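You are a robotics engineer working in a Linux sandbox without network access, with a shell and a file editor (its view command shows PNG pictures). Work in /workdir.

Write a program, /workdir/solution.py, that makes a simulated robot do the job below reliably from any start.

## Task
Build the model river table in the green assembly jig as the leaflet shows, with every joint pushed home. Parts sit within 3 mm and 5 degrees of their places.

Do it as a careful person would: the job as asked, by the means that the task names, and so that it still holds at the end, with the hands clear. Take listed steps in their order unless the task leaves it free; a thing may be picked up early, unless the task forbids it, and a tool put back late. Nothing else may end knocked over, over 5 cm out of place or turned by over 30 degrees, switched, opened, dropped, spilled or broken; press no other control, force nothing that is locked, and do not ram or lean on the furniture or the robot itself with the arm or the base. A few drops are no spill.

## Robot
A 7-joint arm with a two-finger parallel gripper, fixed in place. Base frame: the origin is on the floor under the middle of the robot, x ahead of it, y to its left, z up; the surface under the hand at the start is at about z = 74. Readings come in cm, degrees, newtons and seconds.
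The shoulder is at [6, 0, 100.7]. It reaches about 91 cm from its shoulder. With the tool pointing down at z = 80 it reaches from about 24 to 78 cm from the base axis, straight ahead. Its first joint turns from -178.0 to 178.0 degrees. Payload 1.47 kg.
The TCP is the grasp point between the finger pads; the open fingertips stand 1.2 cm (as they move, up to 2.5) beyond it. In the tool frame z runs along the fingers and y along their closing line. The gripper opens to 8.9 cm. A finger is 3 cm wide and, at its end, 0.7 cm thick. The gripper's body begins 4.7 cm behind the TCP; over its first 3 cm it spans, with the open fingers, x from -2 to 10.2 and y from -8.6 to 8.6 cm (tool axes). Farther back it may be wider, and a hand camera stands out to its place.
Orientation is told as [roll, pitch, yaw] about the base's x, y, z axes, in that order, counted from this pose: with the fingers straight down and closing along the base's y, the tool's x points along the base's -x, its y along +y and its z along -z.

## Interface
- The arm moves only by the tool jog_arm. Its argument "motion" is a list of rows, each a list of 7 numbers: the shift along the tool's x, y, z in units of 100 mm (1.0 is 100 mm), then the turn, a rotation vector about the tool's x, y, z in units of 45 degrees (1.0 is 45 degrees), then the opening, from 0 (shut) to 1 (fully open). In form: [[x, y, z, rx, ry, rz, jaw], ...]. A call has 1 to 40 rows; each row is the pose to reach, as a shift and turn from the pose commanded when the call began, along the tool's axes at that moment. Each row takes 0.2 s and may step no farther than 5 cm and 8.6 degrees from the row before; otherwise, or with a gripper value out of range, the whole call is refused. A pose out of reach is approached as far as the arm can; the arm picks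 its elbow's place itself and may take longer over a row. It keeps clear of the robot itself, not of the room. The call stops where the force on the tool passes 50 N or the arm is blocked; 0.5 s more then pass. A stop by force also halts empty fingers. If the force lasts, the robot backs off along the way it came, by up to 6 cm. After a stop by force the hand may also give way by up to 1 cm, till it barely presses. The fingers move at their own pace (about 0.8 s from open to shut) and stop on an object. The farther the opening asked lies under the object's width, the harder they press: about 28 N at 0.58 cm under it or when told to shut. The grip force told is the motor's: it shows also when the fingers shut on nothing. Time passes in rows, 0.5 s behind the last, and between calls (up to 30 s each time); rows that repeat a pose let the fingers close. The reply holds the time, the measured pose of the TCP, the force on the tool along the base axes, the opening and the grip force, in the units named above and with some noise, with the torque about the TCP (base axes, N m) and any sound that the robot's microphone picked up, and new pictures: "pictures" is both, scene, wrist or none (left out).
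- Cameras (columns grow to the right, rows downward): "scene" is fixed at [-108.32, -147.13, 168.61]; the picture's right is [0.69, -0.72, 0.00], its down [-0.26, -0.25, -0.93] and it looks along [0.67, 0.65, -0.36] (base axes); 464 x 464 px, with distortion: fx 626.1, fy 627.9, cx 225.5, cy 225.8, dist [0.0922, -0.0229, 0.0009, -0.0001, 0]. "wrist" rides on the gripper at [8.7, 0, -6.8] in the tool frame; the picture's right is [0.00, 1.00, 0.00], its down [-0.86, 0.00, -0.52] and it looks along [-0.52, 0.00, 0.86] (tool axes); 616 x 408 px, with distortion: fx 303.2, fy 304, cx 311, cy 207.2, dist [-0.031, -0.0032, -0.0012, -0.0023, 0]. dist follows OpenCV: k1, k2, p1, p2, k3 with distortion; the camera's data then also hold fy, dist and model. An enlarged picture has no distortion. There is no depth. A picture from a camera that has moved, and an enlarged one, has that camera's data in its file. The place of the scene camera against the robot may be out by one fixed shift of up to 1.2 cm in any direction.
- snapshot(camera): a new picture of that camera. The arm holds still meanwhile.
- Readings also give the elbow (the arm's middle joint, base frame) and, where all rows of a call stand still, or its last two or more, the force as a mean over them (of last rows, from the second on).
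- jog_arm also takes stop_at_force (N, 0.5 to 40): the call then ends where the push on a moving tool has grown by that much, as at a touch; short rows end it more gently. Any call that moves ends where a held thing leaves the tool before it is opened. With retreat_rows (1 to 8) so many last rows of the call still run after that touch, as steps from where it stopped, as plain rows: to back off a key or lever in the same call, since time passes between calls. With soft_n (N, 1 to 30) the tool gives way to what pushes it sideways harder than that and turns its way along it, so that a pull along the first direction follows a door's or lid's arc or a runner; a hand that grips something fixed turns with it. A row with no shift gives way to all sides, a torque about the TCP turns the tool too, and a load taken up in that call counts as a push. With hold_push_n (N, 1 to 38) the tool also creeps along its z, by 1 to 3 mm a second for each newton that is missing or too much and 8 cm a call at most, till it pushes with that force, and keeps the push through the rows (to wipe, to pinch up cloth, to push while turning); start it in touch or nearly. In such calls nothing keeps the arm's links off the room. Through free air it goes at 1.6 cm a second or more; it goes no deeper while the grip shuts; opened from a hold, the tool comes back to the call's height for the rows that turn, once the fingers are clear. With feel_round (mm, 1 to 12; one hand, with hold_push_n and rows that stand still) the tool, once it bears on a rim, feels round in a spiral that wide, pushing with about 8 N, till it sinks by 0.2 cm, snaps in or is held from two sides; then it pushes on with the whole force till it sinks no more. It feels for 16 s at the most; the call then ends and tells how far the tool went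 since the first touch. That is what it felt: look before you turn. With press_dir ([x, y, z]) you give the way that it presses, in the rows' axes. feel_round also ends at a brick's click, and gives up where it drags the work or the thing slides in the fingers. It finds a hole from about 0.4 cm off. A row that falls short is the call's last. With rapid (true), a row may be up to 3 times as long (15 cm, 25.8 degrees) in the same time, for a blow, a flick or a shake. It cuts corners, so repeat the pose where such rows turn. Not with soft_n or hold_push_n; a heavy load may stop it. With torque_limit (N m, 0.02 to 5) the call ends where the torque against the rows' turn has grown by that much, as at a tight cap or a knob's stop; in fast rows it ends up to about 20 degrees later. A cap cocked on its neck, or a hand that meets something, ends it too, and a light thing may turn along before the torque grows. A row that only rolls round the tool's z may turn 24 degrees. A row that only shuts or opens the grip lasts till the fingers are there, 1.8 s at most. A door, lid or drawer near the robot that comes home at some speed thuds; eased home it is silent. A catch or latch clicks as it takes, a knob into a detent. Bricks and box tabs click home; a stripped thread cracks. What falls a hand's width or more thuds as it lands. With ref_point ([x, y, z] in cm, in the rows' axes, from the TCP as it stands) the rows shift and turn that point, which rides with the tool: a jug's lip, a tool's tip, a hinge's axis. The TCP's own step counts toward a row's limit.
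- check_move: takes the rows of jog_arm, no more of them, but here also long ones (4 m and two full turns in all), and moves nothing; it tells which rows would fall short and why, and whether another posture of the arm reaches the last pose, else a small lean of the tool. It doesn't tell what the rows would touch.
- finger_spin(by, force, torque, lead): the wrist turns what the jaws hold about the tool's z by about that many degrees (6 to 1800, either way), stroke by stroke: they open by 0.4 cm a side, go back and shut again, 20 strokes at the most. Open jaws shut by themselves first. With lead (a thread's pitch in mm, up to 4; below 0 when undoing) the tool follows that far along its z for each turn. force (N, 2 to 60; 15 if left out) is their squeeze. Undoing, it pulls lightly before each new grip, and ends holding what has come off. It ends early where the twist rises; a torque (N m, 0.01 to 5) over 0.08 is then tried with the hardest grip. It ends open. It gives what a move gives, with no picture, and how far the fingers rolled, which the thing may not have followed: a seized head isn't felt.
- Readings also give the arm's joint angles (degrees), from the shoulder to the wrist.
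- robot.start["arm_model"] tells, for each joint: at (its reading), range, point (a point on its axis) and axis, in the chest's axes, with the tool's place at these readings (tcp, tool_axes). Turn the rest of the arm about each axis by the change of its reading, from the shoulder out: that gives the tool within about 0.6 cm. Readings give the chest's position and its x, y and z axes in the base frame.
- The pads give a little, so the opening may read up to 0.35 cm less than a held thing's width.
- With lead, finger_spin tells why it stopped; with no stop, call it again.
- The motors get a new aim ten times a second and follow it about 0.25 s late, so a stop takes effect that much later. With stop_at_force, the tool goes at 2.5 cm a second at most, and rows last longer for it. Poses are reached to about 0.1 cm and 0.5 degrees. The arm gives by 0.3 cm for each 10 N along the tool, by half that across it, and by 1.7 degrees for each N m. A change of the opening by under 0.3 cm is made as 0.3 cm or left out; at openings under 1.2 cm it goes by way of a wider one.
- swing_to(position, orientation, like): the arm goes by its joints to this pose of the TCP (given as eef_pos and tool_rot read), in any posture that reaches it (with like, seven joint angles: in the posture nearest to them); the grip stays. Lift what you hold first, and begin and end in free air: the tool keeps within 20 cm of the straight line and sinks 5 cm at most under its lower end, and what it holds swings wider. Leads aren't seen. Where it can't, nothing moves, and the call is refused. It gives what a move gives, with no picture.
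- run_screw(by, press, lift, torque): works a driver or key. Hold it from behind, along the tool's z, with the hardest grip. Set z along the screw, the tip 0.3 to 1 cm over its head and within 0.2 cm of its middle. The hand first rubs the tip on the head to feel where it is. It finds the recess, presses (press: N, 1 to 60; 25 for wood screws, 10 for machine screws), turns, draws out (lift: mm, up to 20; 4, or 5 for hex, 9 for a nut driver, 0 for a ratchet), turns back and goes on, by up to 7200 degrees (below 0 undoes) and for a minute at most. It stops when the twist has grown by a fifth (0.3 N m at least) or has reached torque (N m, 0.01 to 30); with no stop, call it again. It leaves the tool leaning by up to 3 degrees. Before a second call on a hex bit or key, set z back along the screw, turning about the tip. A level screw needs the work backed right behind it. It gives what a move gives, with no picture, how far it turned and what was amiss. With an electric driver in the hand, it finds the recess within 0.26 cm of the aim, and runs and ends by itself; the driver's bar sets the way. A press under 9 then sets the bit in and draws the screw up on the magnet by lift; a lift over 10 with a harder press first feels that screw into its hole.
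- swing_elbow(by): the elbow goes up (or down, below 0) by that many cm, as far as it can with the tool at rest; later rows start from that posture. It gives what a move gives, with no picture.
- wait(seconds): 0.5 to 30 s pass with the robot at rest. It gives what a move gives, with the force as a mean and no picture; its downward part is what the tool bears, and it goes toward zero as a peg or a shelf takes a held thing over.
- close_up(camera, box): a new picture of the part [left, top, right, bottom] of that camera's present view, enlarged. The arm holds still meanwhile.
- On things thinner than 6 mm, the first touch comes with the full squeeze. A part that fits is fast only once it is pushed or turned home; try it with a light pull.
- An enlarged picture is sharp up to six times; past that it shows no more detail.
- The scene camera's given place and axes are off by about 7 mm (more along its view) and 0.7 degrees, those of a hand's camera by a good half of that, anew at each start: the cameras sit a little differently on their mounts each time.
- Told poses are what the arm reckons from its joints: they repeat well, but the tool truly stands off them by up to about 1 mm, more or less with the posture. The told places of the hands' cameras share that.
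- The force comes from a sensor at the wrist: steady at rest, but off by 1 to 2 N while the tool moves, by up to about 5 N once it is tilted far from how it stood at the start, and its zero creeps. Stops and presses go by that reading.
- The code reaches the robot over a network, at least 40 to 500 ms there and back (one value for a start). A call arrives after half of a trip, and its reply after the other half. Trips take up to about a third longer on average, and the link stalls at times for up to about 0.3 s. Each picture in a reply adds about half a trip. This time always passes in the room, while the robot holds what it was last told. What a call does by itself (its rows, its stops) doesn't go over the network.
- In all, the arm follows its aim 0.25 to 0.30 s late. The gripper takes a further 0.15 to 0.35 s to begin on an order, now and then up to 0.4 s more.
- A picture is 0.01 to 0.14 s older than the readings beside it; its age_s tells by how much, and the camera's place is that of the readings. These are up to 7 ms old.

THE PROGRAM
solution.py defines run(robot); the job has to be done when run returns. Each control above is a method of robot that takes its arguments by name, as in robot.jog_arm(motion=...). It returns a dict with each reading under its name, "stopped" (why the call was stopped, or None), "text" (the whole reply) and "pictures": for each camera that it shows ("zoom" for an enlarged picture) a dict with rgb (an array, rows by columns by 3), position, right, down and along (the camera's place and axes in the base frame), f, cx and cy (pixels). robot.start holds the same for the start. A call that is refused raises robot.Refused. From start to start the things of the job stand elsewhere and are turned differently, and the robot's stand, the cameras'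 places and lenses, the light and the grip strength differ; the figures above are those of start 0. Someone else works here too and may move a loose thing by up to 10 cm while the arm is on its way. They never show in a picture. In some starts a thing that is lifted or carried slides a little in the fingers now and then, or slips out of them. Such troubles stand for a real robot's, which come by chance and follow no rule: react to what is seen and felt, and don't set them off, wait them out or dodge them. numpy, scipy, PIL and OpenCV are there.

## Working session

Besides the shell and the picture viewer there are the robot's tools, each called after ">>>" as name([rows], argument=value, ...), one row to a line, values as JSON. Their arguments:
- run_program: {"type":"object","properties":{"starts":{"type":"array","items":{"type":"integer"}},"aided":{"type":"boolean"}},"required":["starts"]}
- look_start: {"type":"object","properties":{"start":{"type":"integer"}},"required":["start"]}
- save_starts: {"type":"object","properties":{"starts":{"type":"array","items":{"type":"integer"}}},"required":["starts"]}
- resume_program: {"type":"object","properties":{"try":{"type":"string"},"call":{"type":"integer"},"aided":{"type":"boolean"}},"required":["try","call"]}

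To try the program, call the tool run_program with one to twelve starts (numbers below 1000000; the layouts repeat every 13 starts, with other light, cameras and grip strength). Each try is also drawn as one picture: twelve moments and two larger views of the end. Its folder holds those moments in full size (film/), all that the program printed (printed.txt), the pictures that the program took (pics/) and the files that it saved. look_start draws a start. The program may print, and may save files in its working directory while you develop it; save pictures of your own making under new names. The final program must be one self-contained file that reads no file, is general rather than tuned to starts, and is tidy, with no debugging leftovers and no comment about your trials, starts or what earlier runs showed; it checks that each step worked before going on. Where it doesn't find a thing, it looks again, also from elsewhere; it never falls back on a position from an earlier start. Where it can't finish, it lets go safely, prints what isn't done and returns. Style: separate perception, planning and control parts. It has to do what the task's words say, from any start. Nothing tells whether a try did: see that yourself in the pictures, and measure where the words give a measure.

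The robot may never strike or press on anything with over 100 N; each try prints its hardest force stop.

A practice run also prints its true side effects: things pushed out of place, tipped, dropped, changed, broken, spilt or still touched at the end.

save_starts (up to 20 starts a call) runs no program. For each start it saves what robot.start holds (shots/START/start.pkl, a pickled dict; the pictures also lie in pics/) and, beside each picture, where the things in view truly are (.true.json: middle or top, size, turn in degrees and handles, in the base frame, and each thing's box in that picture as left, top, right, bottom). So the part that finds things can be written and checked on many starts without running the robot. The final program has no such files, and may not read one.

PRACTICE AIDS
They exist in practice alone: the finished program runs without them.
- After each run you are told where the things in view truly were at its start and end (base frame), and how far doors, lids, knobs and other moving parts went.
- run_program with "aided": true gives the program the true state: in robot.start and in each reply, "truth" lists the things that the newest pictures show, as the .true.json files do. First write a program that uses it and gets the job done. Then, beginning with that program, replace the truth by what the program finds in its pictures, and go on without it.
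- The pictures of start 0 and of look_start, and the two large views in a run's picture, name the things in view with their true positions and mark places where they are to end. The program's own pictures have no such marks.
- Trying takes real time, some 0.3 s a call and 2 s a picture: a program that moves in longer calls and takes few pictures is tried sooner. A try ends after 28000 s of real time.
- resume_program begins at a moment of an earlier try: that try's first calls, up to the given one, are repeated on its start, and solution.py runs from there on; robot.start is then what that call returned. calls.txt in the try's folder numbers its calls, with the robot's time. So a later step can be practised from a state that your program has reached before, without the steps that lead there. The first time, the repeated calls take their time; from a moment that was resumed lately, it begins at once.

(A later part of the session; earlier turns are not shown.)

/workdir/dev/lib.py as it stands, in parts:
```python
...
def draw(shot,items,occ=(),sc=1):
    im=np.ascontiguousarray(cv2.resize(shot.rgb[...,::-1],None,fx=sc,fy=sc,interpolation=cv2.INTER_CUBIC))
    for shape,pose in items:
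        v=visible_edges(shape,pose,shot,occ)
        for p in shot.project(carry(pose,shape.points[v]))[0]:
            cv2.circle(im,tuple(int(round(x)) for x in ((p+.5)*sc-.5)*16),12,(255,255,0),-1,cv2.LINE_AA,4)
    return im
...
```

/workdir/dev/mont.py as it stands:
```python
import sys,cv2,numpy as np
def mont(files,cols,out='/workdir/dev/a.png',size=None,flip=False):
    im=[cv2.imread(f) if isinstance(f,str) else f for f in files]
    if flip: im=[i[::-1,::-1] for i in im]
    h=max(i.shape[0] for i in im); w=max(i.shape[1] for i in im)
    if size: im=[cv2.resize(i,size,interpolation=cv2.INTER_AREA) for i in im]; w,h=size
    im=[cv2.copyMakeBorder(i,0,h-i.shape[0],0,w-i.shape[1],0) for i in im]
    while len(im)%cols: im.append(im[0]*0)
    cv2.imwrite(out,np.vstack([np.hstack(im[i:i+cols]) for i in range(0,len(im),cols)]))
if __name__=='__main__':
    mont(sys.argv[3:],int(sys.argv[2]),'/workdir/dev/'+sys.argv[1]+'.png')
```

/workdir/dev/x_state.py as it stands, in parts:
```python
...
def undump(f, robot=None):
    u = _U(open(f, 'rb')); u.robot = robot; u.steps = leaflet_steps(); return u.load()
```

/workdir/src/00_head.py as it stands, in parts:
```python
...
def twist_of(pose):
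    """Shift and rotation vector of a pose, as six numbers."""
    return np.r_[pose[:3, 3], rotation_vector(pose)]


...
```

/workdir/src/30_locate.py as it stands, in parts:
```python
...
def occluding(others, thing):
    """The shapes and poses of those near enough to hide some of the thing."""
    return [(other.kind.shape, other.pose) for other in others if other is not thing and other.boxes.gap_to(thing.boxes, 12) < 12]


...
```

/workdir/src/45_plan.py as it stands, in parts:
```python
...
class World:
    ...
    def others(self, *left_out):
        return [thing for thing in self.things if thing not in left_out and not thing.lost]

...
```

>>> run_program(starts=[0,5])

```text
start 0: the program ran to its end; ended at 1409 s after 867 calls; force stops 0; side effects: none; picture: runs/016_start0/film.png
truly, at the start (base frame, cm): table foot middle [35.2, -17.3, 75.3], turned 93.0 degrees; table leg middle [56.9, -20.1, 80.5], turned -76.0 degrees; tusk wedge middle [59.3, -30.1, 77.4], turned -76.0 degrees; top bearer middle [41.6, -30.7, 75.6], turned -89.0 degrees; walnut top half middle [47.2, 23.0, 74.8], turned 1.0 degrees; table foot middle [42.7, -24.8, 75.3], turned -90.0 degrees; table leg middle [58.1, -24.9, 80.5], turned -76.0 degrees; tusk wedge middle [60.4, -34.3, 77.4], turned -76.0 degrees; top bearer middle [34.9, -43.1, 75.6], turned -18.0 degrees; walnut top half middle [58.8, 43.8, 74.8], turned 1.0 degrees; foot rail middle [40.1, -0.2, 75.0], turned -87.0 degrees; slotted stretcher middle [34.3, 2.1, 75.1], turned -90.0 degrees; resin river middle [45.3, 33.2, 74.8], turned 2.0 degrees; slotted block middle [58.6, -27.3, 75.0], turned -76.0 degrees; wax tin middle [41.8, -63.8, 74.9], turned -100.0 degrees; river paperweight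 middle [54.8, -62.8, 74.9], turned -15.0 degrees
truly, at the end (base frame, cm): table foot middle [50.9, -6.3, 76.2], turned -90.0 degrees; table leg middle [51.2, -6.3, 81.9], turned -90.0 degrees; tusk wedge middle [51.2, -7.5, 82.1], turned 90.0 degrees; top bearer middle [51.7, -6.4, 87.6], turned 91.0 degrees; walnut top half middle [56.0, 3.1, 88.1], turned -90.0 degrees; table foot middle [50.8, 12.7, 76.2], turned 90.0 degrees; table leg middle [51.2, 12.6, 81.9], turned 90.0 degrees; top bearer middle [51.6, 12.6, 87.6], turned 90.0 degrees; walnut top half middle [58.6, 44.0, 74.8], turned 1.0 degrees; foot rail middle [50.8, 3.1, 76.4], turned 90.0 degrees; slotted stretcher middle [51.2, 3.2, 81.7], turned 90.0 degrees; resin river middle [45.3, 33.2, 74.8], turned 2.0 degrees
ked; the commanded pose now lies on the row's line, as far along as the tool got 2.03 0.08 [-0.2, 0.0, -1.5] 4.96
down 2.0 [-0.06 -0.    2.06  0.02 -0.04 -0.07] [-0.3, 0.1, -1.7]
[k72] hold [-0.04 -0.03  0.07 -0.02 -0.01 -0.06] 1.0 1.0
[k73] hold [  0.03  -0.02   0.66  -0.01 -19.95   0.05] 0.18 0.0
Setback: the walnut half has shifted in the fingers.
[c726]
spot None
stopped: None 2.71 0.4 [0.0, -0.1, -1.4] 4.96
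Setback: a move was stopped on the way.
[c728]
spot None
[k74] hold [  0.09  -0.03   0.57   0.09 -19.52  -0.36] 0.15 0.0
[c739]
stopped: None 3.13 0.17 [-0.9, 1.1, 0.7] 8.88
Setback: a move was stopped on the way.
[c742]
[k75] inspect foot [ 0.06  0.06 -0.07  0.31 -0.12 -0.2 ] 0.7 0.48 66.2
[k76] inspect foot [-0.01  0.   -0.09 -0.05  0.2   0.39] 0.66 0.51 80.0
[k77] inspect foot rail [ 0.06  0.07 -0.06  1.9  -0.06  0.25] 0.76 0.3 125.4
[k78] inspect leg [-0.01  0.07  0.08 -3.29 -0.05  1.01] 0.69 0.34 91.8
[k79] inspect leg [ 0.05 -0.    0.04 -3.61  0.11 -0.5 ] 0.71 0.5 86.0
[k80] inspect stretcher [ 0.04  0.29  0.   -3.37 -0.08 -0.01] 0.67 0.55 118.0
[k81] inspect wedge [-0.13  0.9   1.17 -5.17 -0.98  1.43] 0.77 0.38 8.7
[k82] inspect wedge [ 0.29  0.76 -0.18 -4.03  1.39 -2.66] 0.8 0.29 8.1
[k83] inspect bearer [ 0.02  0.66  0.02 -3.87  0.56  0.08] 0.52 0.36 242.2
[k84] inspect bearer [ 0.06 -0.21  0.06 -4.07 -0.49  0.3 ] 0.39 0.13 231.2
[k85] inspect walnut half [ 0.03  0.17 -0.08 -5.53 -0.07  0.21] 0.34 0.04 287.25
[k86] inspect leg [ 0.01  0.15  0.06 -3.01  0.14 -0.15] 0.8 0.59 49.4
stopped: stopped in row 19: the force on the tool changed by as much as was asked; the commanded pose now lies on the row's line, as far along as the tool got 0.7 0.27 [-0.7, 0.0, 1.2] 0.0
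pressed 0.15 0.25 [-0.7, 0.0, 1.2]
[k87] inspect leg [ 0.01  0.1   0.04 -3.58  0.4  -0.16] 0.74 0.57 76.0
stopped: stopped in row 19: the force on the tool changed by as much as was asked; the commanded pose now lies on the row's line, as far along as the tool got 0.68 0.18 [-0.6, 0.0, 1.3] 0.0
pressed 0.15 0.23 [-0.6, 0.0, 1.3]
[k88] inspect leg [ 0.02  0.11  0.04 -3.59  0.36 -0.18] 0.74 0.54 76.0
Setback: the leg is not in its seat.
[c825]
==== relocate walnut half t 1316.4
[k89] sight walnut half [ 0.11 -0.03 -0.17 -1.45  0.56  3.58] 0.34 0.15
Setback: the walnut half is not where it was.
[c833]
[k90] Setback: the walnut half is nowhere to be seen.
[c867]
RESULT False open ['leg', 'stretcher', 'wedge', 'wedge', 'bearer', 'bearer', 'walnut half', 'walnut half', 'river'] cpu 111

start 5: the program ran to its end; ended at 1240 s after 854 calls; force stops 0; side effects: none; picture: runs/016_start5/film.png
truly, at the start (base frame, cm): table foot middle [53.7, 10.9, 75.3], turned -124.0 degrees; table leg middle [69.2, 27.2, 80.5], turned -46.0 degrees; tusk wedge middle [76.4, 19.8, 77.4], turned -46.0 degrees; top bearer middle [60.6, 14.1, 75.6], turned 44.0 degrees; walnut top half middle [29.1, 44.6, 74.8], turned 47.0 degrees; table foot middle [84.8, 34.9, 75.3], turned -123.0 degrees; table leg middle [72.7, 23.6, 80.5], turned -46.0 degrees; tusk wedge middle [79.4, 16.7, 77.4], turned -46.0 degrees; top bearer middle [62.9, -0.4, 75.6], turned -119.0 degrees; walnut top half middle [20.7, 70.8, 74.8], turned -141.0 degrees; foot rail middle [42.9, 28.6, 75.0], turned -42.0 degrees; slotted stretcher middle [34.5, 23.0, 75.1], turned 147.0 degrees; resin river middle [30.2, 63.7, 74.8], turned 43.0 degrees
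truly, at the end (base frame, cm): table foot middle [54.5, 31.5, 76.2], turned -45.0 degrees; table leg middle [54.8, 31.8, 81.9], turned -45.0 degrees; tusk wedge middle [55.6, 30.9, 81.9], turned 135.0 degrees; top bearer middle [55.1, 32.1, 87.6], turned 135.0 degrees; walnut top half middle [51.3, 41.9, 88.1], turned -45.0 degrees; table foot middle [41.1, 44.9, 76.2], turned -45.0 degrees; table leg middle [41.3, 45.2, 81.9], turned 135.0 degrees; tusk wedge middle [40.5, 46.0, 82.0], turned -45.0 degrees; top bearer middle [41.6, 45.5, 87.6], turned -45.0 degrees; walnut top half middle [20.7, 70.8, 74.8], turned -141.0 degrees; foot rail middle [47.8, 38.3, 76.4], turned 135.0 degrees; slotted stretcher middle [48.0, 38.5, 81.6], turned 135.0 degrees; resin river middle [30.2, 63.7, 74.8], turned 43.0 degrees
24]
down -0.02 [-0.04  0.01  0.18  0.14 -0.03 -0.24] [-0.1, -0.5, 1.9]
[k53] inspect bearer [-0.08  0.05 -0.02 -0.11 -0.75 -0.03] 0.81 0.72 379.4
[c642]
[k54] inspect foot [-0.05  0.06 -0.02 -0.12  0.12  0.08] 0.83 0.74 114.4
[k55] inspect foot [-0.03  0.02 -0.01  0.11  0.16  0.22] 0.85 0.77 95.8
[k56] inspect foot rail [-0.04  0.08 -0.01  0.33 -0.06  0.13] 0.8 0.46 127.4
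[k57] inspect leg [-0.08  0.09 -0.01  0.12 -0.14  0.11] 0.78 0.66 128.2
[k58] inspect leg [-0.02  0.04  0.   -0.07 -0.15 -0.08] 0.76 0.62 122.0
[k59] inspect stretcher [-0.04  0.05 -0.01 -0.29 -0.07 -0.  ] 0.79 0.44 223.4
[k60] inspect wedge [-0.15  0.11 -0.27  0.22 -0.24 -0.11] 0.63 0.41 26.1
[k61] inspect wedge [ 0.01  0.14 -0.18  1.02  0.27 -0.71] 0.62 0.24 24.5
[k62] inspect bearer [-0.08  0.1  -0.01 -0.02  0.19  0.21] 0.73 0.62 254.8
[k63] inspect bearer [-0.09  0.04 -0.01  0.03 -0.15  0.03] 0.76 0.69 338.2
[c671]
==== step 10 walnut half t 911.4
[k64] sight walnut half [ 0.06 -0.09 -0.13  0.    0.01  0.18] 0.97 0.92
at grip walnut half 2.0 7.96 True [ 0.04  0.03 -0.04  0.18  0.1   0.24] 0.88 0.68 [ 0.03 -0.04  0.07  1.52 -0.28 -0.19]
shut 6.32 6.36 27.3 [-0.1, -0.5, 0.5]
[k65] hold [-0.    0.04 -0.04 -0.12 -0.1  -0.03] 0.89 0.76
[k66] hold [ 0.02  0.01 -0.01 -0.08  0.01  0.04] 0.8 0.64
hover (0, 0) [-0.02  0.06 -0.   -0.22  0.26  0.11]
down -0.04 [-0.04  0.09  0.01 -0.22  0.16  0.21] [0.1, -0.5, -1.7]
[k67] inspect walnut half [ 0.05  0.21 -1.19  4.87 -3.5   0.83] 0.2 0.08 214.75
Setback: the walnut half is not in its seat.
[c719]
swing by [ 19.95  -2.42 -29.    -0.2   14.54   0.52  -7.9 ]
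swing by [-21.61  -3.58  34.1    0.32 -17.1   -0.39   9.42]
[k68] Setback: the walnut half is nowhere to be seen.
[c752]
swing by [-32.34  -8.03  49.8    0.11 -27.44  -0.9   14.91]
swing by [ 20.25  -2.72 -29.6    0.1   15.04   0.22  -8.3 ]
swing by [-22.61  -3.98  35.8    0.02 -17.9   -0.29   9.82]
[k69] Setback: the walnut half is nowhere to be seen.
[c786]
swing by [-32.14  -8.23  49.9    0.51 -27.64  -1.4   15.21]
swing by [ 20.55  -2.62 -30.2   -0.2   15.34   0.52  -8.2 ]
swing by [-21.81  -3.18  34.1   -0.58 -16.9    0.21   9.62]
[k70] Setback: the walnut half is nowhere to be seen.
[c820]
swing by [-32.24  -7.93  49.7    0.01 -27.34  -1.    15.21]
swing by [ 20.75  -2.42 -30.2   -0.6   15.04   0.82  -8.2 ]
swing by [-22.11  -3.48  34.6   -0.08 -17.    -0.09   9.42]
[k71] Setback: the walnut half is nowhere to be seen.
[c854]
RESULT False open ['walnut half', 'walnut half', 'river'] cpu 102
```

```bash
cd /workdir; grep -v "^swing by\|^\[c" runs/016_start0/printed.txt | sed 's/stopped in row/row/; s/: the force on the tool changed.*tool got//' | cut -c1-170 | head -175
```

```text
calibration 24 [-0.31  0.16  0.03  0.25 -0.08  0.25] [ 50.78   3.18  74.89  -0.17   0.02 -90.3 ] [0.01 0.02 0.04]
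==== step 0 foot t 116.4
[k1] sight foot [-0.02 -0.09  0.04 -0.   -0.   -0.15] 0.9 0.87
at grip foot 0.0 4.2 True [ 0.04  0.01  0.    0.09 -0.19 -0.07] 0.68 0.56 [-0.02  0.   -0.   -0.14  0.1  -0.01]
shut 2.6 2.6 28.1 [0.0, 0.0, 0.2]
[k2] hold [ 0.03  0.02 -0.02 -0.01 -0.09  0.14] 0.88 0.72
[k3] hold [ 0.    0.   -0.01  0.01 -0.03  0.04] 0.88 0.82
hover (0, 0) [-0.04  0.01  0.01 -0.11  0.19 -0.15]
down -0.04 [-0.05  0.01  0.16 -0.11  0.09 -0.15] [-0.5, 0.4, 2.9]
[k4] inspect foot [ 0.02  0.05 -0.08  0.02  0.31 -0.16] 0.91 0.8 229.6
==== step 1 foot t 194.6
[k5] sight foot [ 0.02 -0.05  0.05 -0.01 -0.   -0.04] 0.88 0.81
at grip foot 0.0 4.2 True [-0.02  0.04  0.01  0.03  0.01 -0.13] 0.7 0.59 [-0.04 -0.   -0.   -0.06  0.15  0.02]
shut 2.6 2.6 27.9 [0.4, 0.2, 0.3]
[k6] hold [-0.01  0.05 -0.04 -0.02 -0.11  0.04] 0.9 0.71
[k7] hold [ 0.01  0.    0.    0.02 -0.02  0.03] 0.89 0.84
hover (0, 0) [ 0.02 -0.    0.01  0.14 -0.01 -0.31]
stopped: row 13 0.21 0.31 [0.3, 0.0, 0.4] 2.6
down 0.01 [-0.04 -0.    0.21  0.04 -0.01 -0.31] [0.2, 0.1, 0.3]
[k8] inspect foot [ 0.02 -0.01 -0.02  0.1  -0.16  0.13] 0.92 0.81 226.2
==== step 2 foot rail t 263.4
[k9] sight foot rail [-0.15 -0.14  0.01 -0.   -0.02 -0.13] 0.96 0.51
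at grip foot rail 0.0 2.6 True [ 0.01 -0.02 -0.    0.12  0.1  -0.2 ] 0.86 0.6 [-0.02  0.03 -0.06 -0.18  0.65  0.04]
shut 1.6 1.6 27.6 [-0.3, 0.3, 1.1]
[k10] hold [-0.02  0.   -0.01  0.01 -0.02 -0.02] 0.97 0.68
[k11] hold [-0.   -0.03 -0.09  0.01 -0.04  0.03] 0.9 0.68
hover (0, 0) [-0.03 -0.01 -0.    0.13  0.14 -0.02]
stopped: row 23 0.28 0.22 [0.2, 0.1, 0.4] 1.6
down 0.07 [-0.02  0.02  0.27  0.13  0.14 -0.11] [0.2, 0.2, 0.1]
[k12] inspect foot rail [ 0.05 -0.06 -0.18 -0.32  0.09  0.02] 0.95 0.25 301.8
==== step 3 leg t 337.6
[k13] sight leg [ 0.09 -0.07 -0.04  0.1   0.05 -0.14] 0.85 0.72
at grip leg 0.0 7.2 True [-0.   -0.03  0.01  0.1  -0.02  0.07] 0.64 0.51 [ 0.03  0.   -0.07  0.01 -0.11  0.24]
shut 5.6 5.6 27.9 [0.1, 0.2, 0.1]
[k14] hold [-0.06 -0.03  0.01  0.09 -0.1   0.07] 0.82 0.71
[k15] hold [ 0.01  0.01  0.01 -0.03 -0.01  0.14] 0.74 0.64
hover (0, 0) [-0.01  0.    0.02  0.09  0.02  0.13]
stopped: row 18 0.21 0.16 [-0.1, 0.4, 0.7] 5.6
down 0.01 [0.05 0.01 0.21 0.09 0.02 0.13] [0.1, 0.4, 0.4]
[k16] inspect leg [ 0.06  0.08 -0.05 -0.12  0.14  0.14] 0.72 0.57 246.2
==== step 4 leg t 400.4
[k17] sight leg [ 0.09 -0.06 -0.04  0.15  0.03 -0.19] 0.74 0.59
at grip leg 0.0 7.2 True [ 0.02  0.04 -0.02  0.18  0.13 -0.08] 0.71 0.56 [ 0.01 -0.03 -0.09 -0.42 -0.21 -0.57]
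shut 5.6 5.6 28.1 [0.4, 0.4, 3.0]
[k18] hold [-0.02  0.05  0.02  0.14 -0.04 -0.02] 0.78 0.67
[k19] hold [-0.02  0.01  0.01  0.1  -0.    0.05] 0.83 0.7
hover (0, 0) [ 0.    0.06  0.02  0.08 -0.14 -0.34]
stopped: row 18 0.22 0.38 [0.0, 0.4, 0.6] 5.6
down 0.01 [ 0.08  0.02  0.21  0.08 -0.14 -0.34] [-0.2, 0.3, 0.4]
[k20] inspect leg [ 0.04 -0.06 -0.03  0.28  0.06  0.41] 0.69 0.54 242.6
==== step 5 stretcher t 467.7
[k21] sight stretcher [-0.11 -0.16 -0.02 -0.    0.   -0.11] 0.97 0.76
at grip stretcher 0.0 4.0 True [ 0.02  0.03 -0.05 -0.09 -0.   -0.18] 0.92 0.53 [-0.04  0.01 -0.06 -0.01  0.25 -0.01]
shut 2.39 2.4 28.1 [0.0, 0.3, 0.3]
[k22] hold [-0.01  0.05 -0.01 -0.03  0.03  0.14] 0.96 0.81
[k23] hold [-0.   -0.01 -0.01  0.02  0.03  0.1 ] 0.94 0.82
hover (0, 0) [-0.01 -0.02  0.   -0.05 -0.04 -0.  ]
stopped: row 20 0.19 0.27 [0.1, 0.3, 0.2] 2.39
down -0.02 [-0.04  0.02  0.18 -0.05  0.26 -0.03] [0.1, 0.3, 0.2]
[k24] inspect stretcher [-0.   -0.11 -0.15 -1.15  0.17  0.42] 0.88 0.26 204.0
==== step 6 wedge t 553.3
[k25] sight wedge [ 0.    0.09  0.   -0.06 -0.07  0.26] 0.98 0.94
at grip wedge 0.0 2.3 True [-0.02 -0.02 -0.02 -0.21  0.09 -0.12] 0.76 0.53 [-0.02  0.05 -0.    0.52 -0.03 -0.13]
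shut 0.69 0.7 27.5 [0.2, 0.3, 0.3]
[k26] hold [ 0.    0.01  0.   -0.01 -0.   -0.02] 0.81 0.69
[k27] hold [ 0.02  0.    0.01 -0.02  0.01 -0.02] 0.88 0.87
hover (0, 0) [ 0.05 -0.01  0.01 -0.08 -0.13  0.18]
stopped: row 11 3.34 0.24 [0.3, 0.3, 1.1] 0.69
down 3.23 [-0.1  -0.09  3.35 -0.08 -0.13  0.18] [0.2, 0.4, 0.8]
[k28] hold [-0.    0.    0.   -0.02 -0.01 -0.02] 0.76 0.57
[k29] hold [-0.    0.    0.   -0.01 -0.02 -0.01] 0.83 0.68
hover (0, 0) [ 0.04 -0.01  0.   -0.06 -0.16  0.21]
down -0.05 [-0.04 -0.01  0.05 -0.06 -0.06  0.21] [0.5, 0.2, 0.9]
[k30] inspect wedge [-0.06 -0.02 -0.15  0.11 -0.26  0.45] 0.63 0.42 22.8
==== step 7 wedge t 641.3
[k31] sight wedge [ 0.01  0.13  0.   -0.13 -0.07  0.4 ] 0.97 0.92
at grip wedge 0.0 2.3 True [-0.01 -0.01 -0.01  0.02  0.09  0.32] 0.85 0.58 [-0.02  0.03 -0.02  0.69 -0.01  0.1 ]
shut 0.71 0.7 28.2 [0.3, 0.3, 0.2]
[k32] hold [ 0.01 -0.01  0.01  0.02 -0.01  0.02] 0.93 0.93
[k33] hold [ 0.    0.    0.   -0.01 -0.    0.  ] 0.92 0.91
hover (0, 0) [-0.    0.03 -0.01  0.16 -0.06  0.2 ]
down -0.13 [ 0.    0.02 -0.03  0.06 -0.16  0.2 ] [0.1, -0.1, 0.8]
[k34] inspect wedge [ 0.08 -0.15 -0.19  0.08 -0.1   0.66] 0.57 0.36 22.1
==== step 8 bearer t 716.6
[k35] sight bearer [ 0.05 -0.06  0.04 -0.01 -0.01  0.01] 0.76 0.67
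at grip bearer 0.0 4.2 True [-0.01 -0.04 -0.02 -0.03  0.21 -0.05] 0.58 0.52 [-0.01  0.02  0.02 -0.01 -0.04 -0.06]
shut 2.6 2.6 28.1 [0.1, 0.2, 0.3]
[k36] hold [-0.01 -0.02 -0.03 -0.03 -0.11  0.24] 0.73 0.6
[k37] hold [ 0.01 -0.    0.   -0.05 -0.02  0.01] 0.7 0.55
hover (0, 0) [-0.02  0.04 -0.    0.05 -0.11  0.16]
stopped: row 19 0.18 0.16 [0.1, 0.2, 0.5] 2.6
down -0.02 [ 0.01  0.    0.18  0.05 -0.01  0.16] [0.3, 0.4, 0.2]
[k38] inspect bearer [ 0.06  0.07 -0.03  0.06  0.98  0.27] 0.89 0.77 379.8
==== step 9 bearer t 800.6
[k39] sight bearer [-0.14 -0.11 -0.2  -0.01  0.03 -0.11] 0.72 0.63
at grip bearer 0.0 4.2 True [-0.03 -0.03 -0.03  0.12 -0.04  0.07] 0.64 0.51 [-0.01  0.   -0.03  0.17  0.09 -0.04]
shut 2.6 2.6 27.8 [0.1, 0.4, 0.1]
[k40] hold [-0.03 -0.02 -0.01  0.03 -0.09  0.26] 0.77 0.69
[k41] hold [-0.01  0.    0.   -0.02 -0.07  0.05] 0.71 0.57
hover (0, 0) [ 0.   -0.02  0.02 -0.08 -0.   -0.05]
down -0.0 [-0.06 -0.02  0.2  -0.08  0.1  -0.05] [-0.5, 0.2, 2.8]
[k42] inspect bearer [ 0.09 -0.09 -0.05  0.19 -0.94  0.33] 0.82 0.48 381.6
[k43] inspect foot [ 0.04  0.04 -0.04  0.61  0.06 -0.14] 0.82 0.69 43.4
[k44] inspect foot [ 0.03  0.01 -0.04  0.03  0.02  0.14] 0.76 0.59 76.6
[k45] inspect foot rail [ 0.07  0.02 -0.01  0.2  -0.01 -0.06] 0.71 0.56 141.8
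[k46] inspect leg [-0.03  0.01 -0.02  0.01  0.49  0.08] 0.65 0.54 120.4
[k47] inspect leg [ 0.06 -0.02 -0.01  0.   -0.    0.28] 0.7 0.58 133.2
[k48] inspect stretcher [ 0.01 -0.05 -0.01  0.2   0.29  0.04] 0.71 0.58 206.0
[k49] inspect wedge [-0.03 -0.03 -0.14  0.24 -0.35  0.19] 0.61 0.36 24.9
[k50] inspect wedge [ 0.12 -0.09 -0.2  -0.41  0.6   1.17] 0.65 0.53 20.2
[k51] inspect bearer [ 0.07 -0.01 -0.03  0.02  1.24  0.62] 0.53 0.43 375.4
[k52] inspect bearer [ 0.04  0.   -0.03  0.07 -0.07  0.25] 0.66 0.44 359.8
==== step 10 walnut half t 909.5
[k53] sight walnut half [ 0.17 -0.07 -0.5   0.13  0.39  0.12] 0.96 0.84
at grip walnut half 2.0 7.96 True [ 0.02  0.03  0.    0.07 -0.21 -0.01] 0.9 0.84 [ 0.05 -0.02  0.13  1.42 -0.52 -0.26]
shut 6.31 6.36 27.9 [-0.2, -0.5, 0.3]
[k54] hold [ 0.02  0.05 -0.04 -0.09 -0.04 -0.08] 0.91 0.81
[k55] hold [ 0.04  0.   -0.01 -0.    0.12  0.02] 0.8 0.51
hover (0, 0) [ 0.04  0.02 -0.01  0.06  0.    0.17]
down -0.06 [-0.04  0.03 -0.01  0.06  0.    0.18] [0.1, 0.1, -1.1]
[k56] inspect walnut half [ 0.04  0.7  -0.06 14.37  0.01  0.25] 0.39 0.12 219.5
==== step 11 walnut half t 996.5
[k57] sight walnut half [ 0.22  0.17 -0.11  0.   -0.    0.11] 0.91 0.87
at grip walnut half 0.0 6.57 True [-0.    0.02  0.04 -0.03 -0.12  0.21] 0.85 0.62 [ 0.05 -0.03  0.02 -0.49 -0.18 -0.06]
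shut 4.96 4.97 27.4 [0.2, -0.5, -0.1]
[k58] hold [-0.    0.05 -0.01 -0.04  0.01  0.63] 0.9 0.85
[k59] hold [-0.01 -0.    0.01 -0.06  0.08  0.17] 0.91 0.87
hover (0, 0) [ 0.04  0.03  0.01 -0.    0.    0.14]
stopped: row 8 1.99 0.18 [-0.3, 0.0, -0.4] 4.96
down 1.93 [ 0.01  0.01  1.98 -0.   -0.1   0.15] [-0.3, 0.0, -0.5]
[k60] hold [-0.01  0.    0.   -0.07  0.07 -0.  ] 0.9 0.84
[k61] hold [-0.   -0.   -0.   -0.06  0.05  0.02] 0.91 0.87
hover (0, 0) [-0.03  0.03 -0.02 -0.13 -0.12  0.12]
stopped: row 8 2.05 0.22 [0.1, 0.1, -1.8] 4.96
down 1.96 [-0.03 -0.02  2.01 -0.13 -0.12  0.13] [-0.1, 0.3, -1.1]
[k62] hold [-0.   -0.    0.01 -0.06  0.06  0.02] 0.92 0.87
[k63] hold [-0.   -0.    0.   -0.06  0.05  0.01] 0.91 0.87
hover (0.1, 0) [-0.03 -0.02 -0.05  0.04  0.08  0.09]
stopped: row 8 1.99 0.17 [-0.6, -0.2, -0.3] 4.96
down 1.94 [-0.02 -0.04  1.99  0.05 -0.02  0.09] [-0.4, -0.2, -0.6]
[k64] hold [-0.01 -0.   -0.   -0.07  0.08  0.03] 0.91 0.86
[k65] hold [ 0.   -0.    0.   -0.06  0.04 -0.01] 0.9 0.85
hover (-0.1, 0) [-0.09 -0.    0.02 -0.08 -0.04  0.07]
stopped: row 8 1.99 0.16 [-0.4, 0.0, -0.3] 4.96
down 1.94 [-0.1  -0.01  1.99 -0.08 -0.04  0.07] [-0.3, 0.1, -0.4]
[k66] hold [-0.   -0.   -0.   -0.06  0.06  0.03] 0.91 0.88
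[k67] hold [ 0.   -0.   -0.   -0.06  0.03  0.01] 0.91 0.87
hover (0, 0.1) [-0.05  0.01  0.06 -0.2  -0.14  0.03]
stopped: row 8 2.02 0.17 [-0.1, 0.1, -1.7] 4.96
down 1.98 [-0.04 -0.03  2.03 -0.2  -0.14  0.03] [-0.1, 0.0, -1.8]
[k68] hold [-0.   -0.    0.   -0.05  0.04  0.03] 0.92 0.89
[k69] hold [ 0.   -0.    0.   -0.03  0.02  0.  ] 0.92 0.9
hover (0, -0.1) [-0.07 -0.01 -0.06  0.12 -0.   -0.01]
stopped: row 8 2.03 0.12 [-0.1, 0.1, -1.9] 4.96
down 1.94 [-0.08 -0.03  2.    0.12 -0.   -0.  ] [-0.2, 0.1, -1.0]
[k70] hold [-0.01 -0.   -0.01 -0.08  0.04  0.03] 0.9 0.84
[k71] hold [-0.01 -0.01  0.01 -0.01  0.    0.04] 0.97 0.86
hover (0.17, 0.12) [-0.04  0.02 -0.1   0.02 -0.04 -0.08]
stopped: row 7 2.03 0.08 [-0.2, 0.0, -1.5] 4.96
down 2.0 [-0.06 -0.    2.06  0.02 -0.04 -0.07] [-0.3, 0.1, -1.7]
[k72] hold [-0.04 -0.03  0.07 -0.02 -0.01 -0.06] 1.0 1.0
[k73] hold [  0.03  -0.02   0.66  -0.01 -19.95   0.05] 0.18 0.0
Setback: the walnut half has shifted in the fingers.
spot None
stopped: None 2.71 0.4 [0.0, -0.1, -1.4] 4.96
Setback: a move was stopped on the way.
spot None
[k74] hold [  0.09  -0.03   0.57   0.09 -19.52  -0.36] 0.15 0.0
stopped: None 3.13 0.17 [-0.9, 1.1, 0.7] 8.88
Setback: a move was stopped on the way.
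[k75] inspect foot [ 0.06  0.06 -0.07  0.31 -0.12 -0.2 ] 0.7 0.48 66.2
[k76] inspect foot [-0.01  0.   -0.09 -0.05  0.2   0.39] 0.66 0.51 80.0
[k77] inspect foot rail [ 0.06  0.07 -0.06  1.9  -0.06  0.25] 0.76 0.3 125.4
[k78] inspect leg [-0.01  0.07  0.08 -3.29 -0.05  1.01] 0.69 0.34 91.8
[k79] inspect leg [ 0.05 -0.    0.04 -3.61  0.11 -0.5 ] 0.71 0.5 86.0
```

View /workdir/runs/016_start5/film.png

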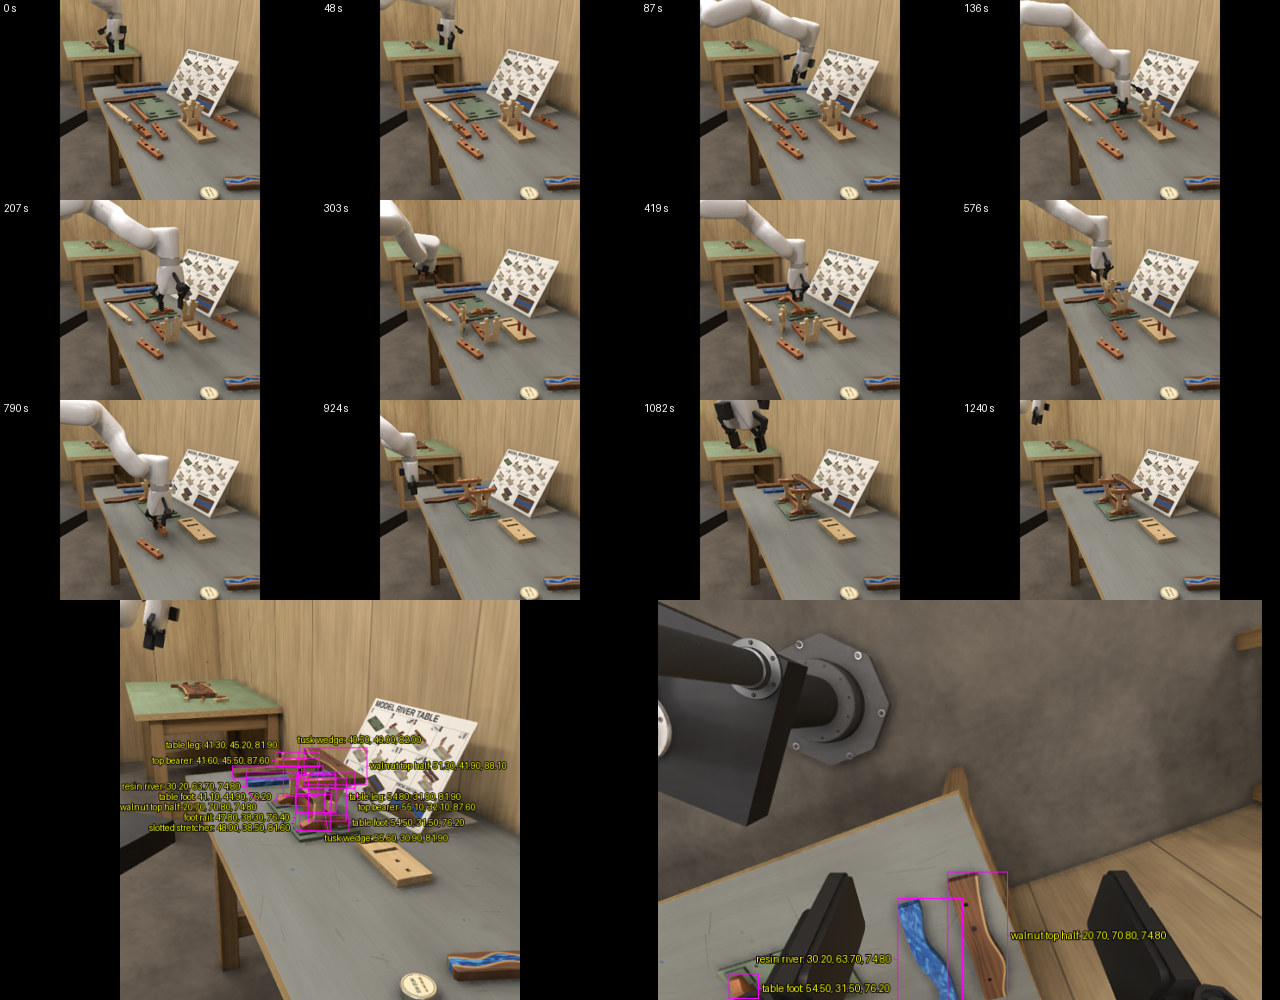

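```bash
cd /workdir/dev; cat > show.py <<'E'
# show.py RUN COLS k[:i,j]... [-n no overlay] [-w wide only]
from lib import *
def load_k(run,k):
    d=undump(glob.glob(f'/workdir/runs/{run}/k{int(k):03d}_*')[0])
    if isinstance(d['shots'],int): d['shots']=undump(glob.glob(f"/workdir/runs/{run}/k{d['shots']:03d}_*")[0])['shots']
    return d
if __name__=='__main__':
    run,cols=sys.argv[1],int(sys.argv[2]); ims=[]
    for a in sys.argv[3:]:
        if a[0]=='-': continue
        k,_,idx=a.partition(':'); d=load_k(run,k); t=d['thing']
        shots=[d['shots'][int(i)] for i in idx.split(',')] if idx else [s for s in d['shots'] if not('-w' in sys.argv and s.enlarged)]
        for s in shots: ims.append(draw(s,[] if '-n' in sys.argv else [(t.kind.shape,d['pose'])],occluding(d['world'].others(t),t)))
    mont(ims,cols)
E
python3 show.py 016_start0 3 81:1,2,5,6,9,10,13,14 56:0 
```

```text
(no output)
```

View /workdir/dev/a.png

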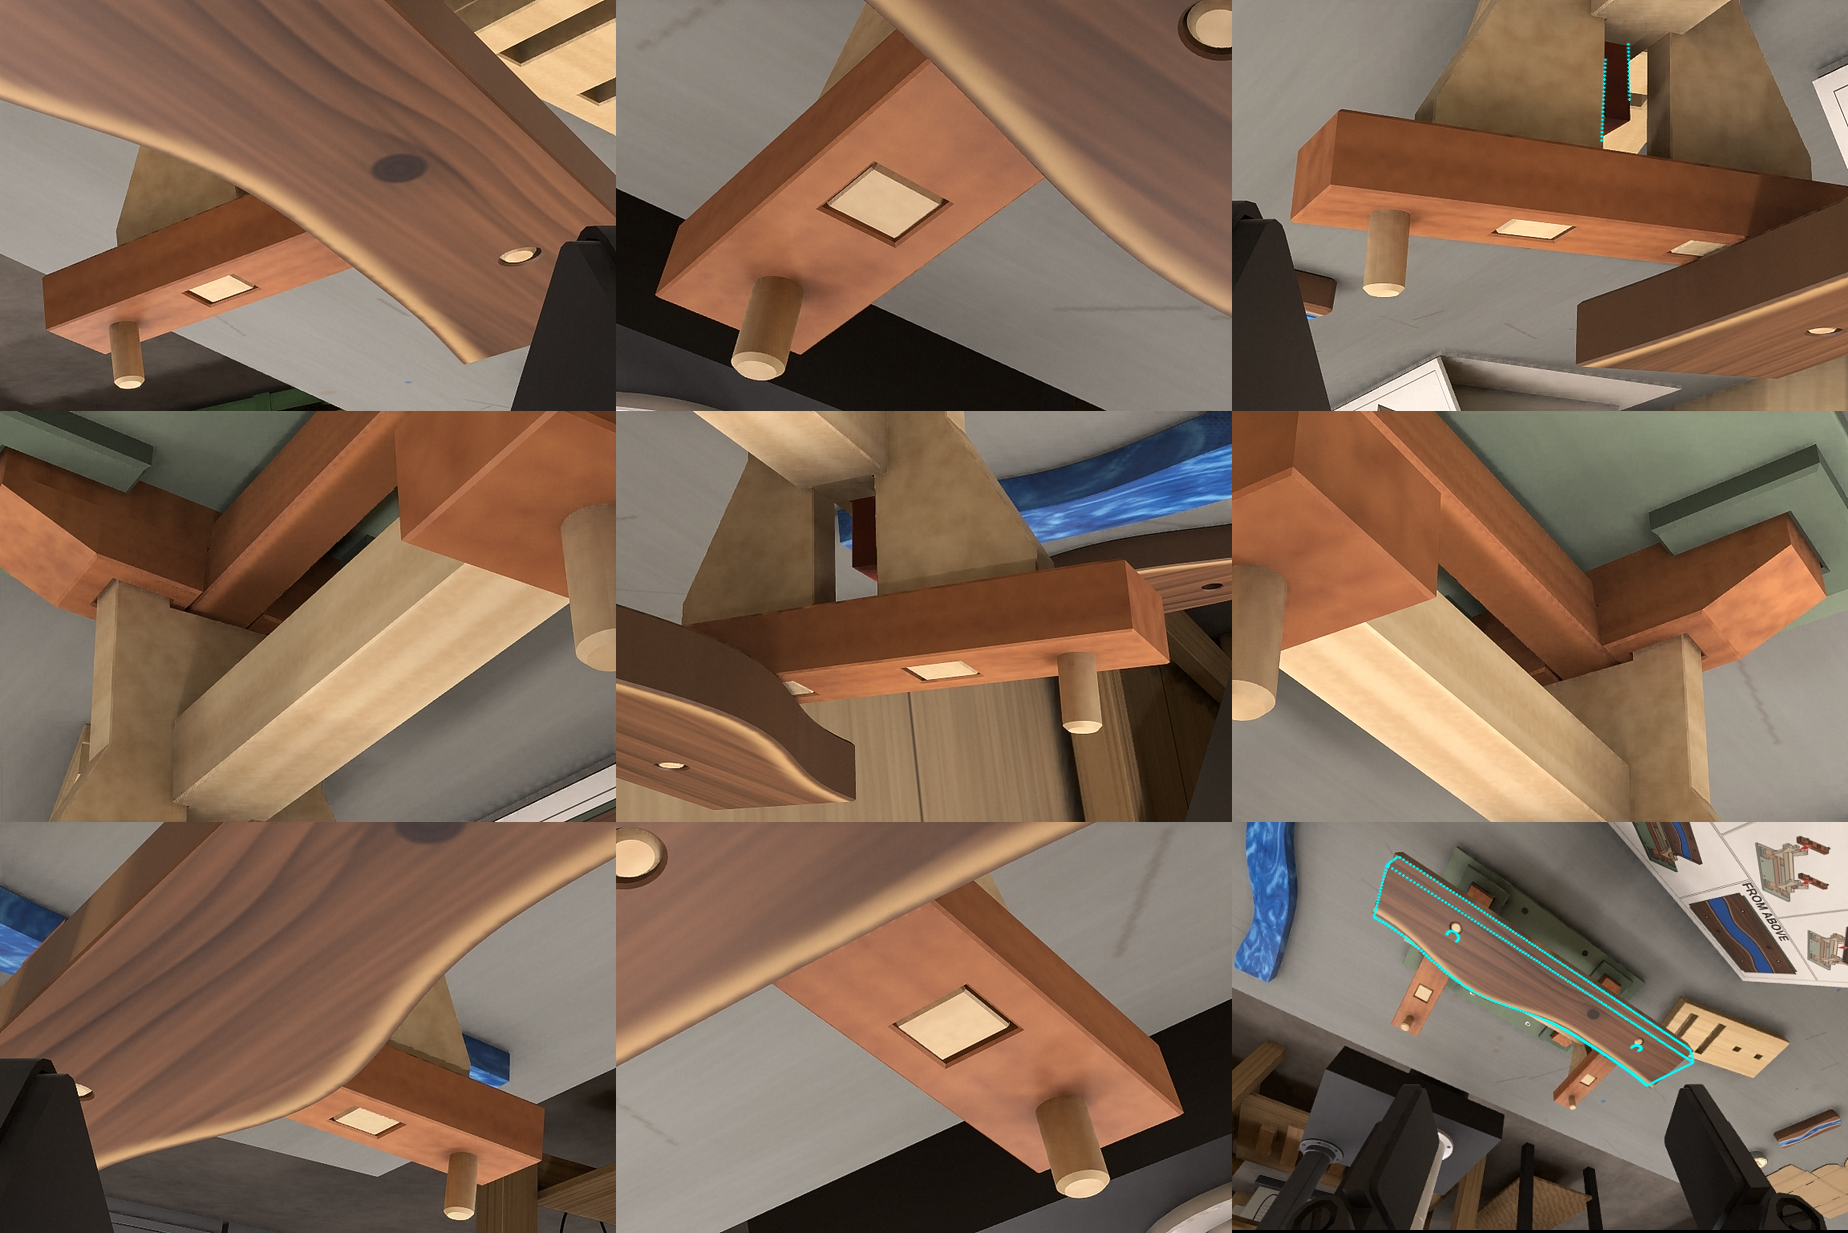

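```bash
cd /workdir/dev; python3 show.py 016_start0 3 70:0 71:0 72:0 73:0 74:0 73:1; sed -n 718,745p ../runs/016_start0/calls.txt | tr '\n' ';'; python3 - <<'E'
from show import *
for k in (69,70,71,72,73,74):
    d=load_k('016_start0',k); print(k,twist_of(d['shots'][0].tool),twist_of(d['thing'].pose))
E
```

```text
718 1121.5 s jog_arm;719 1122.9 s jog_arm;720 1123.3 s close_up;721 1123.7 s close_up;722 1124.1 s close_up;723 1125.7 s jog_arm;724 1127.1 s jog_arm;725 1127.5 s close_up;726 1127.9 s close_up;727 1141.4 s jog_arm;728 1142.9 s jog_arm;729 1152.4 s jog_arm;730 1153.6 s swing_to;731 1154.8 s jog_arm;732 1156.3 s jog_arm;733 1156.7 s close_up;734 1157.1 s close_up;735 1159.8 s jog_arm;736 1163.0 s jog_arm;737 1164.8 s jog_arm;738 1166.1 s jog_arm;739 1167.8 s jog_arm;740 1169.4 s jog_arm;741 1170.6 s jog_arm;742 1174.4 s jog_arm;743 1175.9 s jog_arm;744 1176.9 s swing_to;745 1178.0 s jog_arm;69 [  45.976    5.913   93.355 -126.616 -127.678    2.127] [45.681  3.054 90.87   0.079  0.475 89.652]
70 [  45.847    5.861   92.045 -126.594 -127.646    2.03 ] [45.552  3.008 89.55   0.12   0.365 89.644]
71 [  45.759    5.895   93.333 -126.615 -127.683    2.081] [45.468  3.038 90.849  0.042  0.301 89.622]
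72 [  46.007    5.703   92.075 -126.604 -127.683    2.126] [45.721  2.865 89.623  0.041  0.324 89.59 ]
73 [  45.776    5.385   92.663 -126.607 -127.669    2.111] [45.61   2.717 90.479  0.033  0.306 89.641]
74 [  61.523   44.791   78.915 -179.333   -2.722    1.22 ] [58.854 44.882 76.727 -0.218  0.121  0.904]
```

View /workdir/dev/a.png

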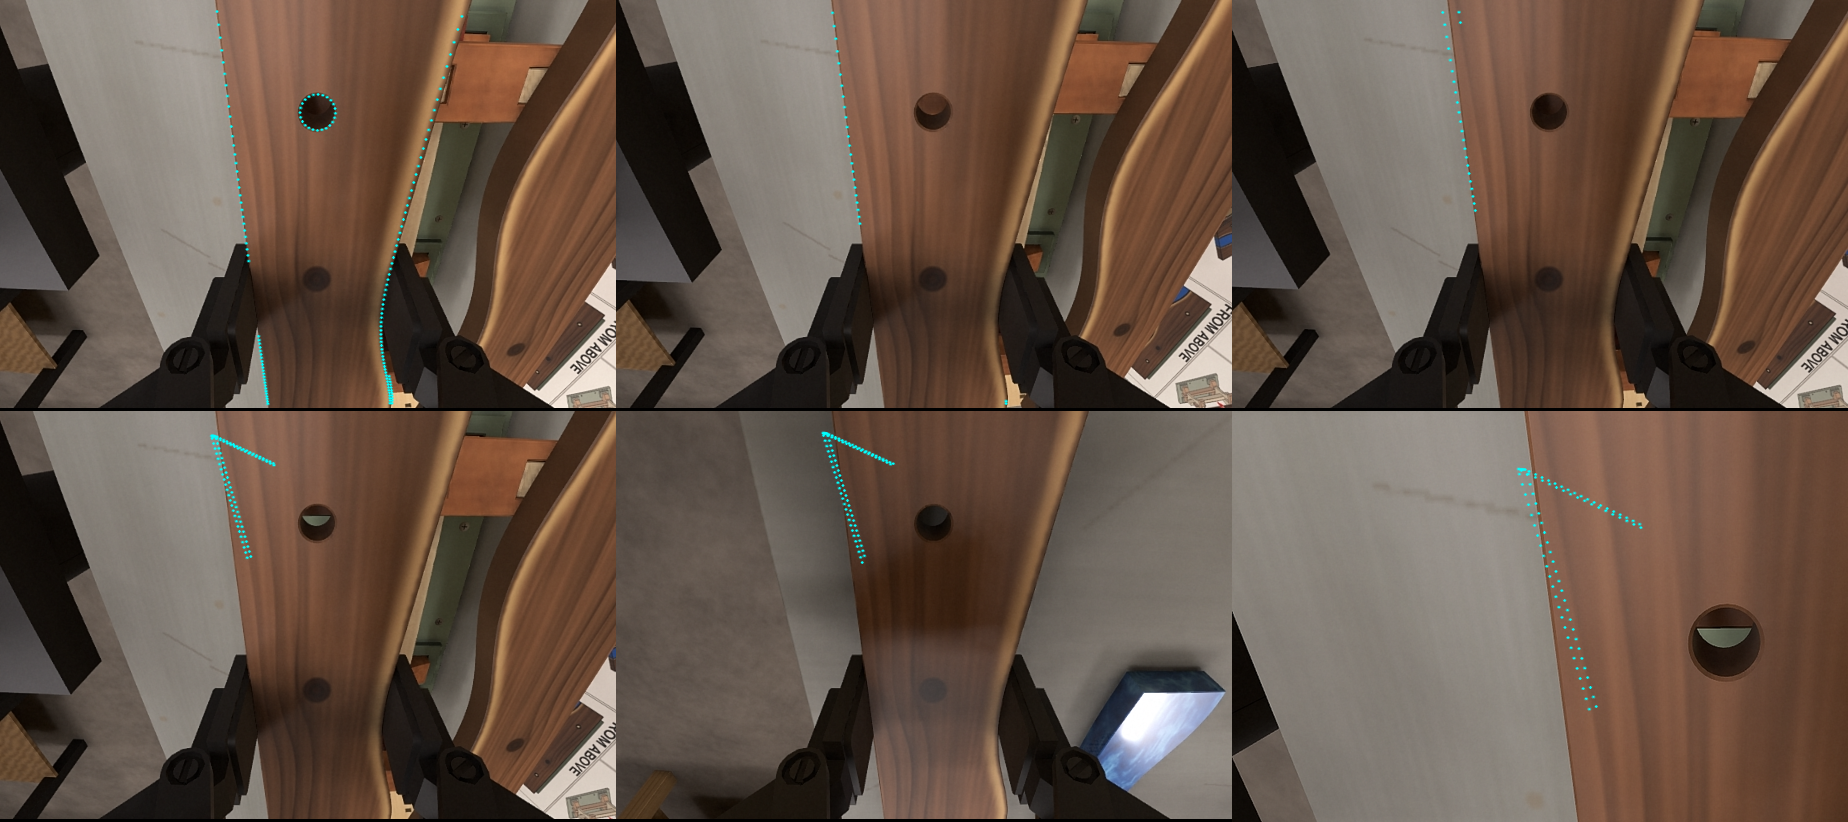

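```bash
cd /workdir; ls pics runs/00[2-9]* | head -120 | tr '\n' ' '; cat dev/rect.py | head -40; ls -la dev/*.png
```

```text
pics:  runs/002_start1: pics  runs/003_start11: calls.txt film film.png leaf.pkl leaf_wrist.png leafz.pkl leafz_zoom.png pics printed.txt solution.py  runs/004_start11: calls.txt film film.png l1.pkl l1_zoom.png l2.pkl l2_zoom.png leaf.pkl leaf_wrist.png p0.png p1.png p2.png p3.png p4.png p5.png p6.png p7.png pics printed.txt solution.py  runs/005_start11: calls.txt film film.png j0.pkl j0_0.pkl j0_0_zoom.png j0_1.pkl j0_1_zoom.png j0_2.pkl j0_2_zoom.png j0_3.pkl j0_3_zoom.png j0_wrist.png j1.pkl j1_0.pkl j1_0_zoom.png j1_1.pkl j1_1_zoom.png j1_2.pkl j1_2_zoom.png j1_3.pkl j1_3_zoom.png j1_wrist.png j2.pkl j2_0.pkl j2_0_zoom.png j2_1.pkl j2_1_zoom.png j2_2.pkl j2_2_zoom.png j2_3.pkl j2_3_zoom.png j2_wrist.png j3.pkl j3_0.pkl j3_0_zoom.png j3_1.pkl j3_1_zoom.png j3_2.pkl j3_2_zoom.png j3_3.pkl j3_3_zoom.png j3_wrist.png j4.pkl j4_0.pkl j4_0_zoom.png j4_1.pkl j4_1_zoom.png j4_2.pkl j4_2_zoom.png j4_3.pkl j4_3_zoom.png j4_wrist.png j5.pkl j5_0.pkl j5_0_zoom.png j5_1.pkl j5_1_zoom.png j5_2.pkl j5_2_zoom.png j5_3.pkl j5_3_zoom.png j5_wrist.png j6.pkl j6_0.pkl j6_0_zoom.png j6_1.pkl j6_1_zoom.png j6_2.pkl j6_2_zoom.png j6_3.pkl j6_3_zoom.png j6_wrist.png l1.pkl l1_zoom.png l2.pkl l2_zoom.png leaf.pkl leaf_wrist.png pics import sys; sys.path.insert(0,'/workdir/dev')
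from cal import *
from mont import mont
X11=np.r_[0.189,0.375,-0.101,np.radians([0.3,-0.11,-0.222])]
def load(f):
    r=pickle.load(open(f+'.pkl','rb')); return list(r['pictures'].values())[0]
def project(pic,P,X=X11):
    p,R=corr(pic,X); d=(P-p)@R; x=d[...,0]/d[...,2]; y=d[...,1]/d[...,2]
    if 'dist' in pic:
        k1,k2,p1,p2,k3=pic['dist']; r2=x*x+y*y; g=1+k1*r2+k2*r2*r2
        x,y=x*g+2*p1*x*y+p2*(r2+2*x*x),y*g+p1*(r2+2*y*y)+2*p2*x*y
    return pic['f']*x+pic['cx'],pic.get('fy',pic['f'])*y+pic['cy']
def rect(pics,o,e1,e2,r1,r2,s=80,X=X11,grid=1.0,gain=1):
    a=np.arange(r1[0],r1[1],1/s); b=np.arange(r2[1],r2[0],-1/s)
    P=np.array(o)+a[None,:,None]*np.array(e1)+b[:,None,None]*np.array(e2)
    out=np.zeros(P.shape,np.uint8)
    for pic in pics:
        u,v=project(pic,P,X); h,w=pic['rgb'].shape[:2]
        im=cv2.remap(pic['rgb'],u.astype(np.float32),v.astype(np.float32),cv2.INTER_CUBIC)
        ok=(u>1)&(v>1)&(u<w-2)&(v<h-2); out[ok]=im[ok]
    out=np.ascontiguousarray(out[...,::-1])
    if gain!=1: out=(255*(out/255)**(1/gain)).astype(np.uint8)
    if grid:
        for x in np.arange(np.ceil(r1[0]),r1[1],grid):
            for y in np.arange(np.ceil(r2[0]),r2[1],grid):
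                c=(int(round((x-r1[0])*s)),int(round((r2[1]-y)*s))); cv2.drawMarker(out,c,(255,255,0),cv2.MARKER_CROSS,5,1)
            cv2.putText(out,f'{x:g}',(int((x-r1[0])*s),12),0,0.4,(0,255,255),1)
        for y in np.arange(np.ceil(r2[0]),r2[1],grid): cv2.putText(out,f'{y:g}',(0,int((r2[1]-y)*s)),0,0.4,(0,255,255),1)
    return out
def D(a): return np.array([np.cos(np.radians(a)),np.sin(np.radians(a)),0])
Z=np.array([0,0,1.])
def L(n,ids,run='007_start11'): return [load(f'/workdir/runs/{run}/{n}_{i}') for i in ids]
-rw-r--r-- 1 agent agent 1941028 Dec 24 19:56 dev/a.png
-rw-r--r-- 1 agent agent 1838693 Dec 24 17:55 dev/b.png
-rw-r--r-- 1 agent agent  694107 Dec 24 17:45 dev/c.png
-rw-r--r-- 1 agent agent 4410523 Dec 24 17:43 dev/m_scene.png
-rw-r--r-- 1 agent agent 4917767 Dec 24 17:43 dev/m_wrist.png
```

```bash
cd /workdir; cd dev; python3 mont.py a 3 ../runs/004_start11/p{0,1,2,3,4,5,6,7}.png ../runs/004_start11/l1_zoom.png; python3 -c "
import cv2;print(cv2.imread('a.png').shape)"
```

```text
(1233, 1848, 3)
```

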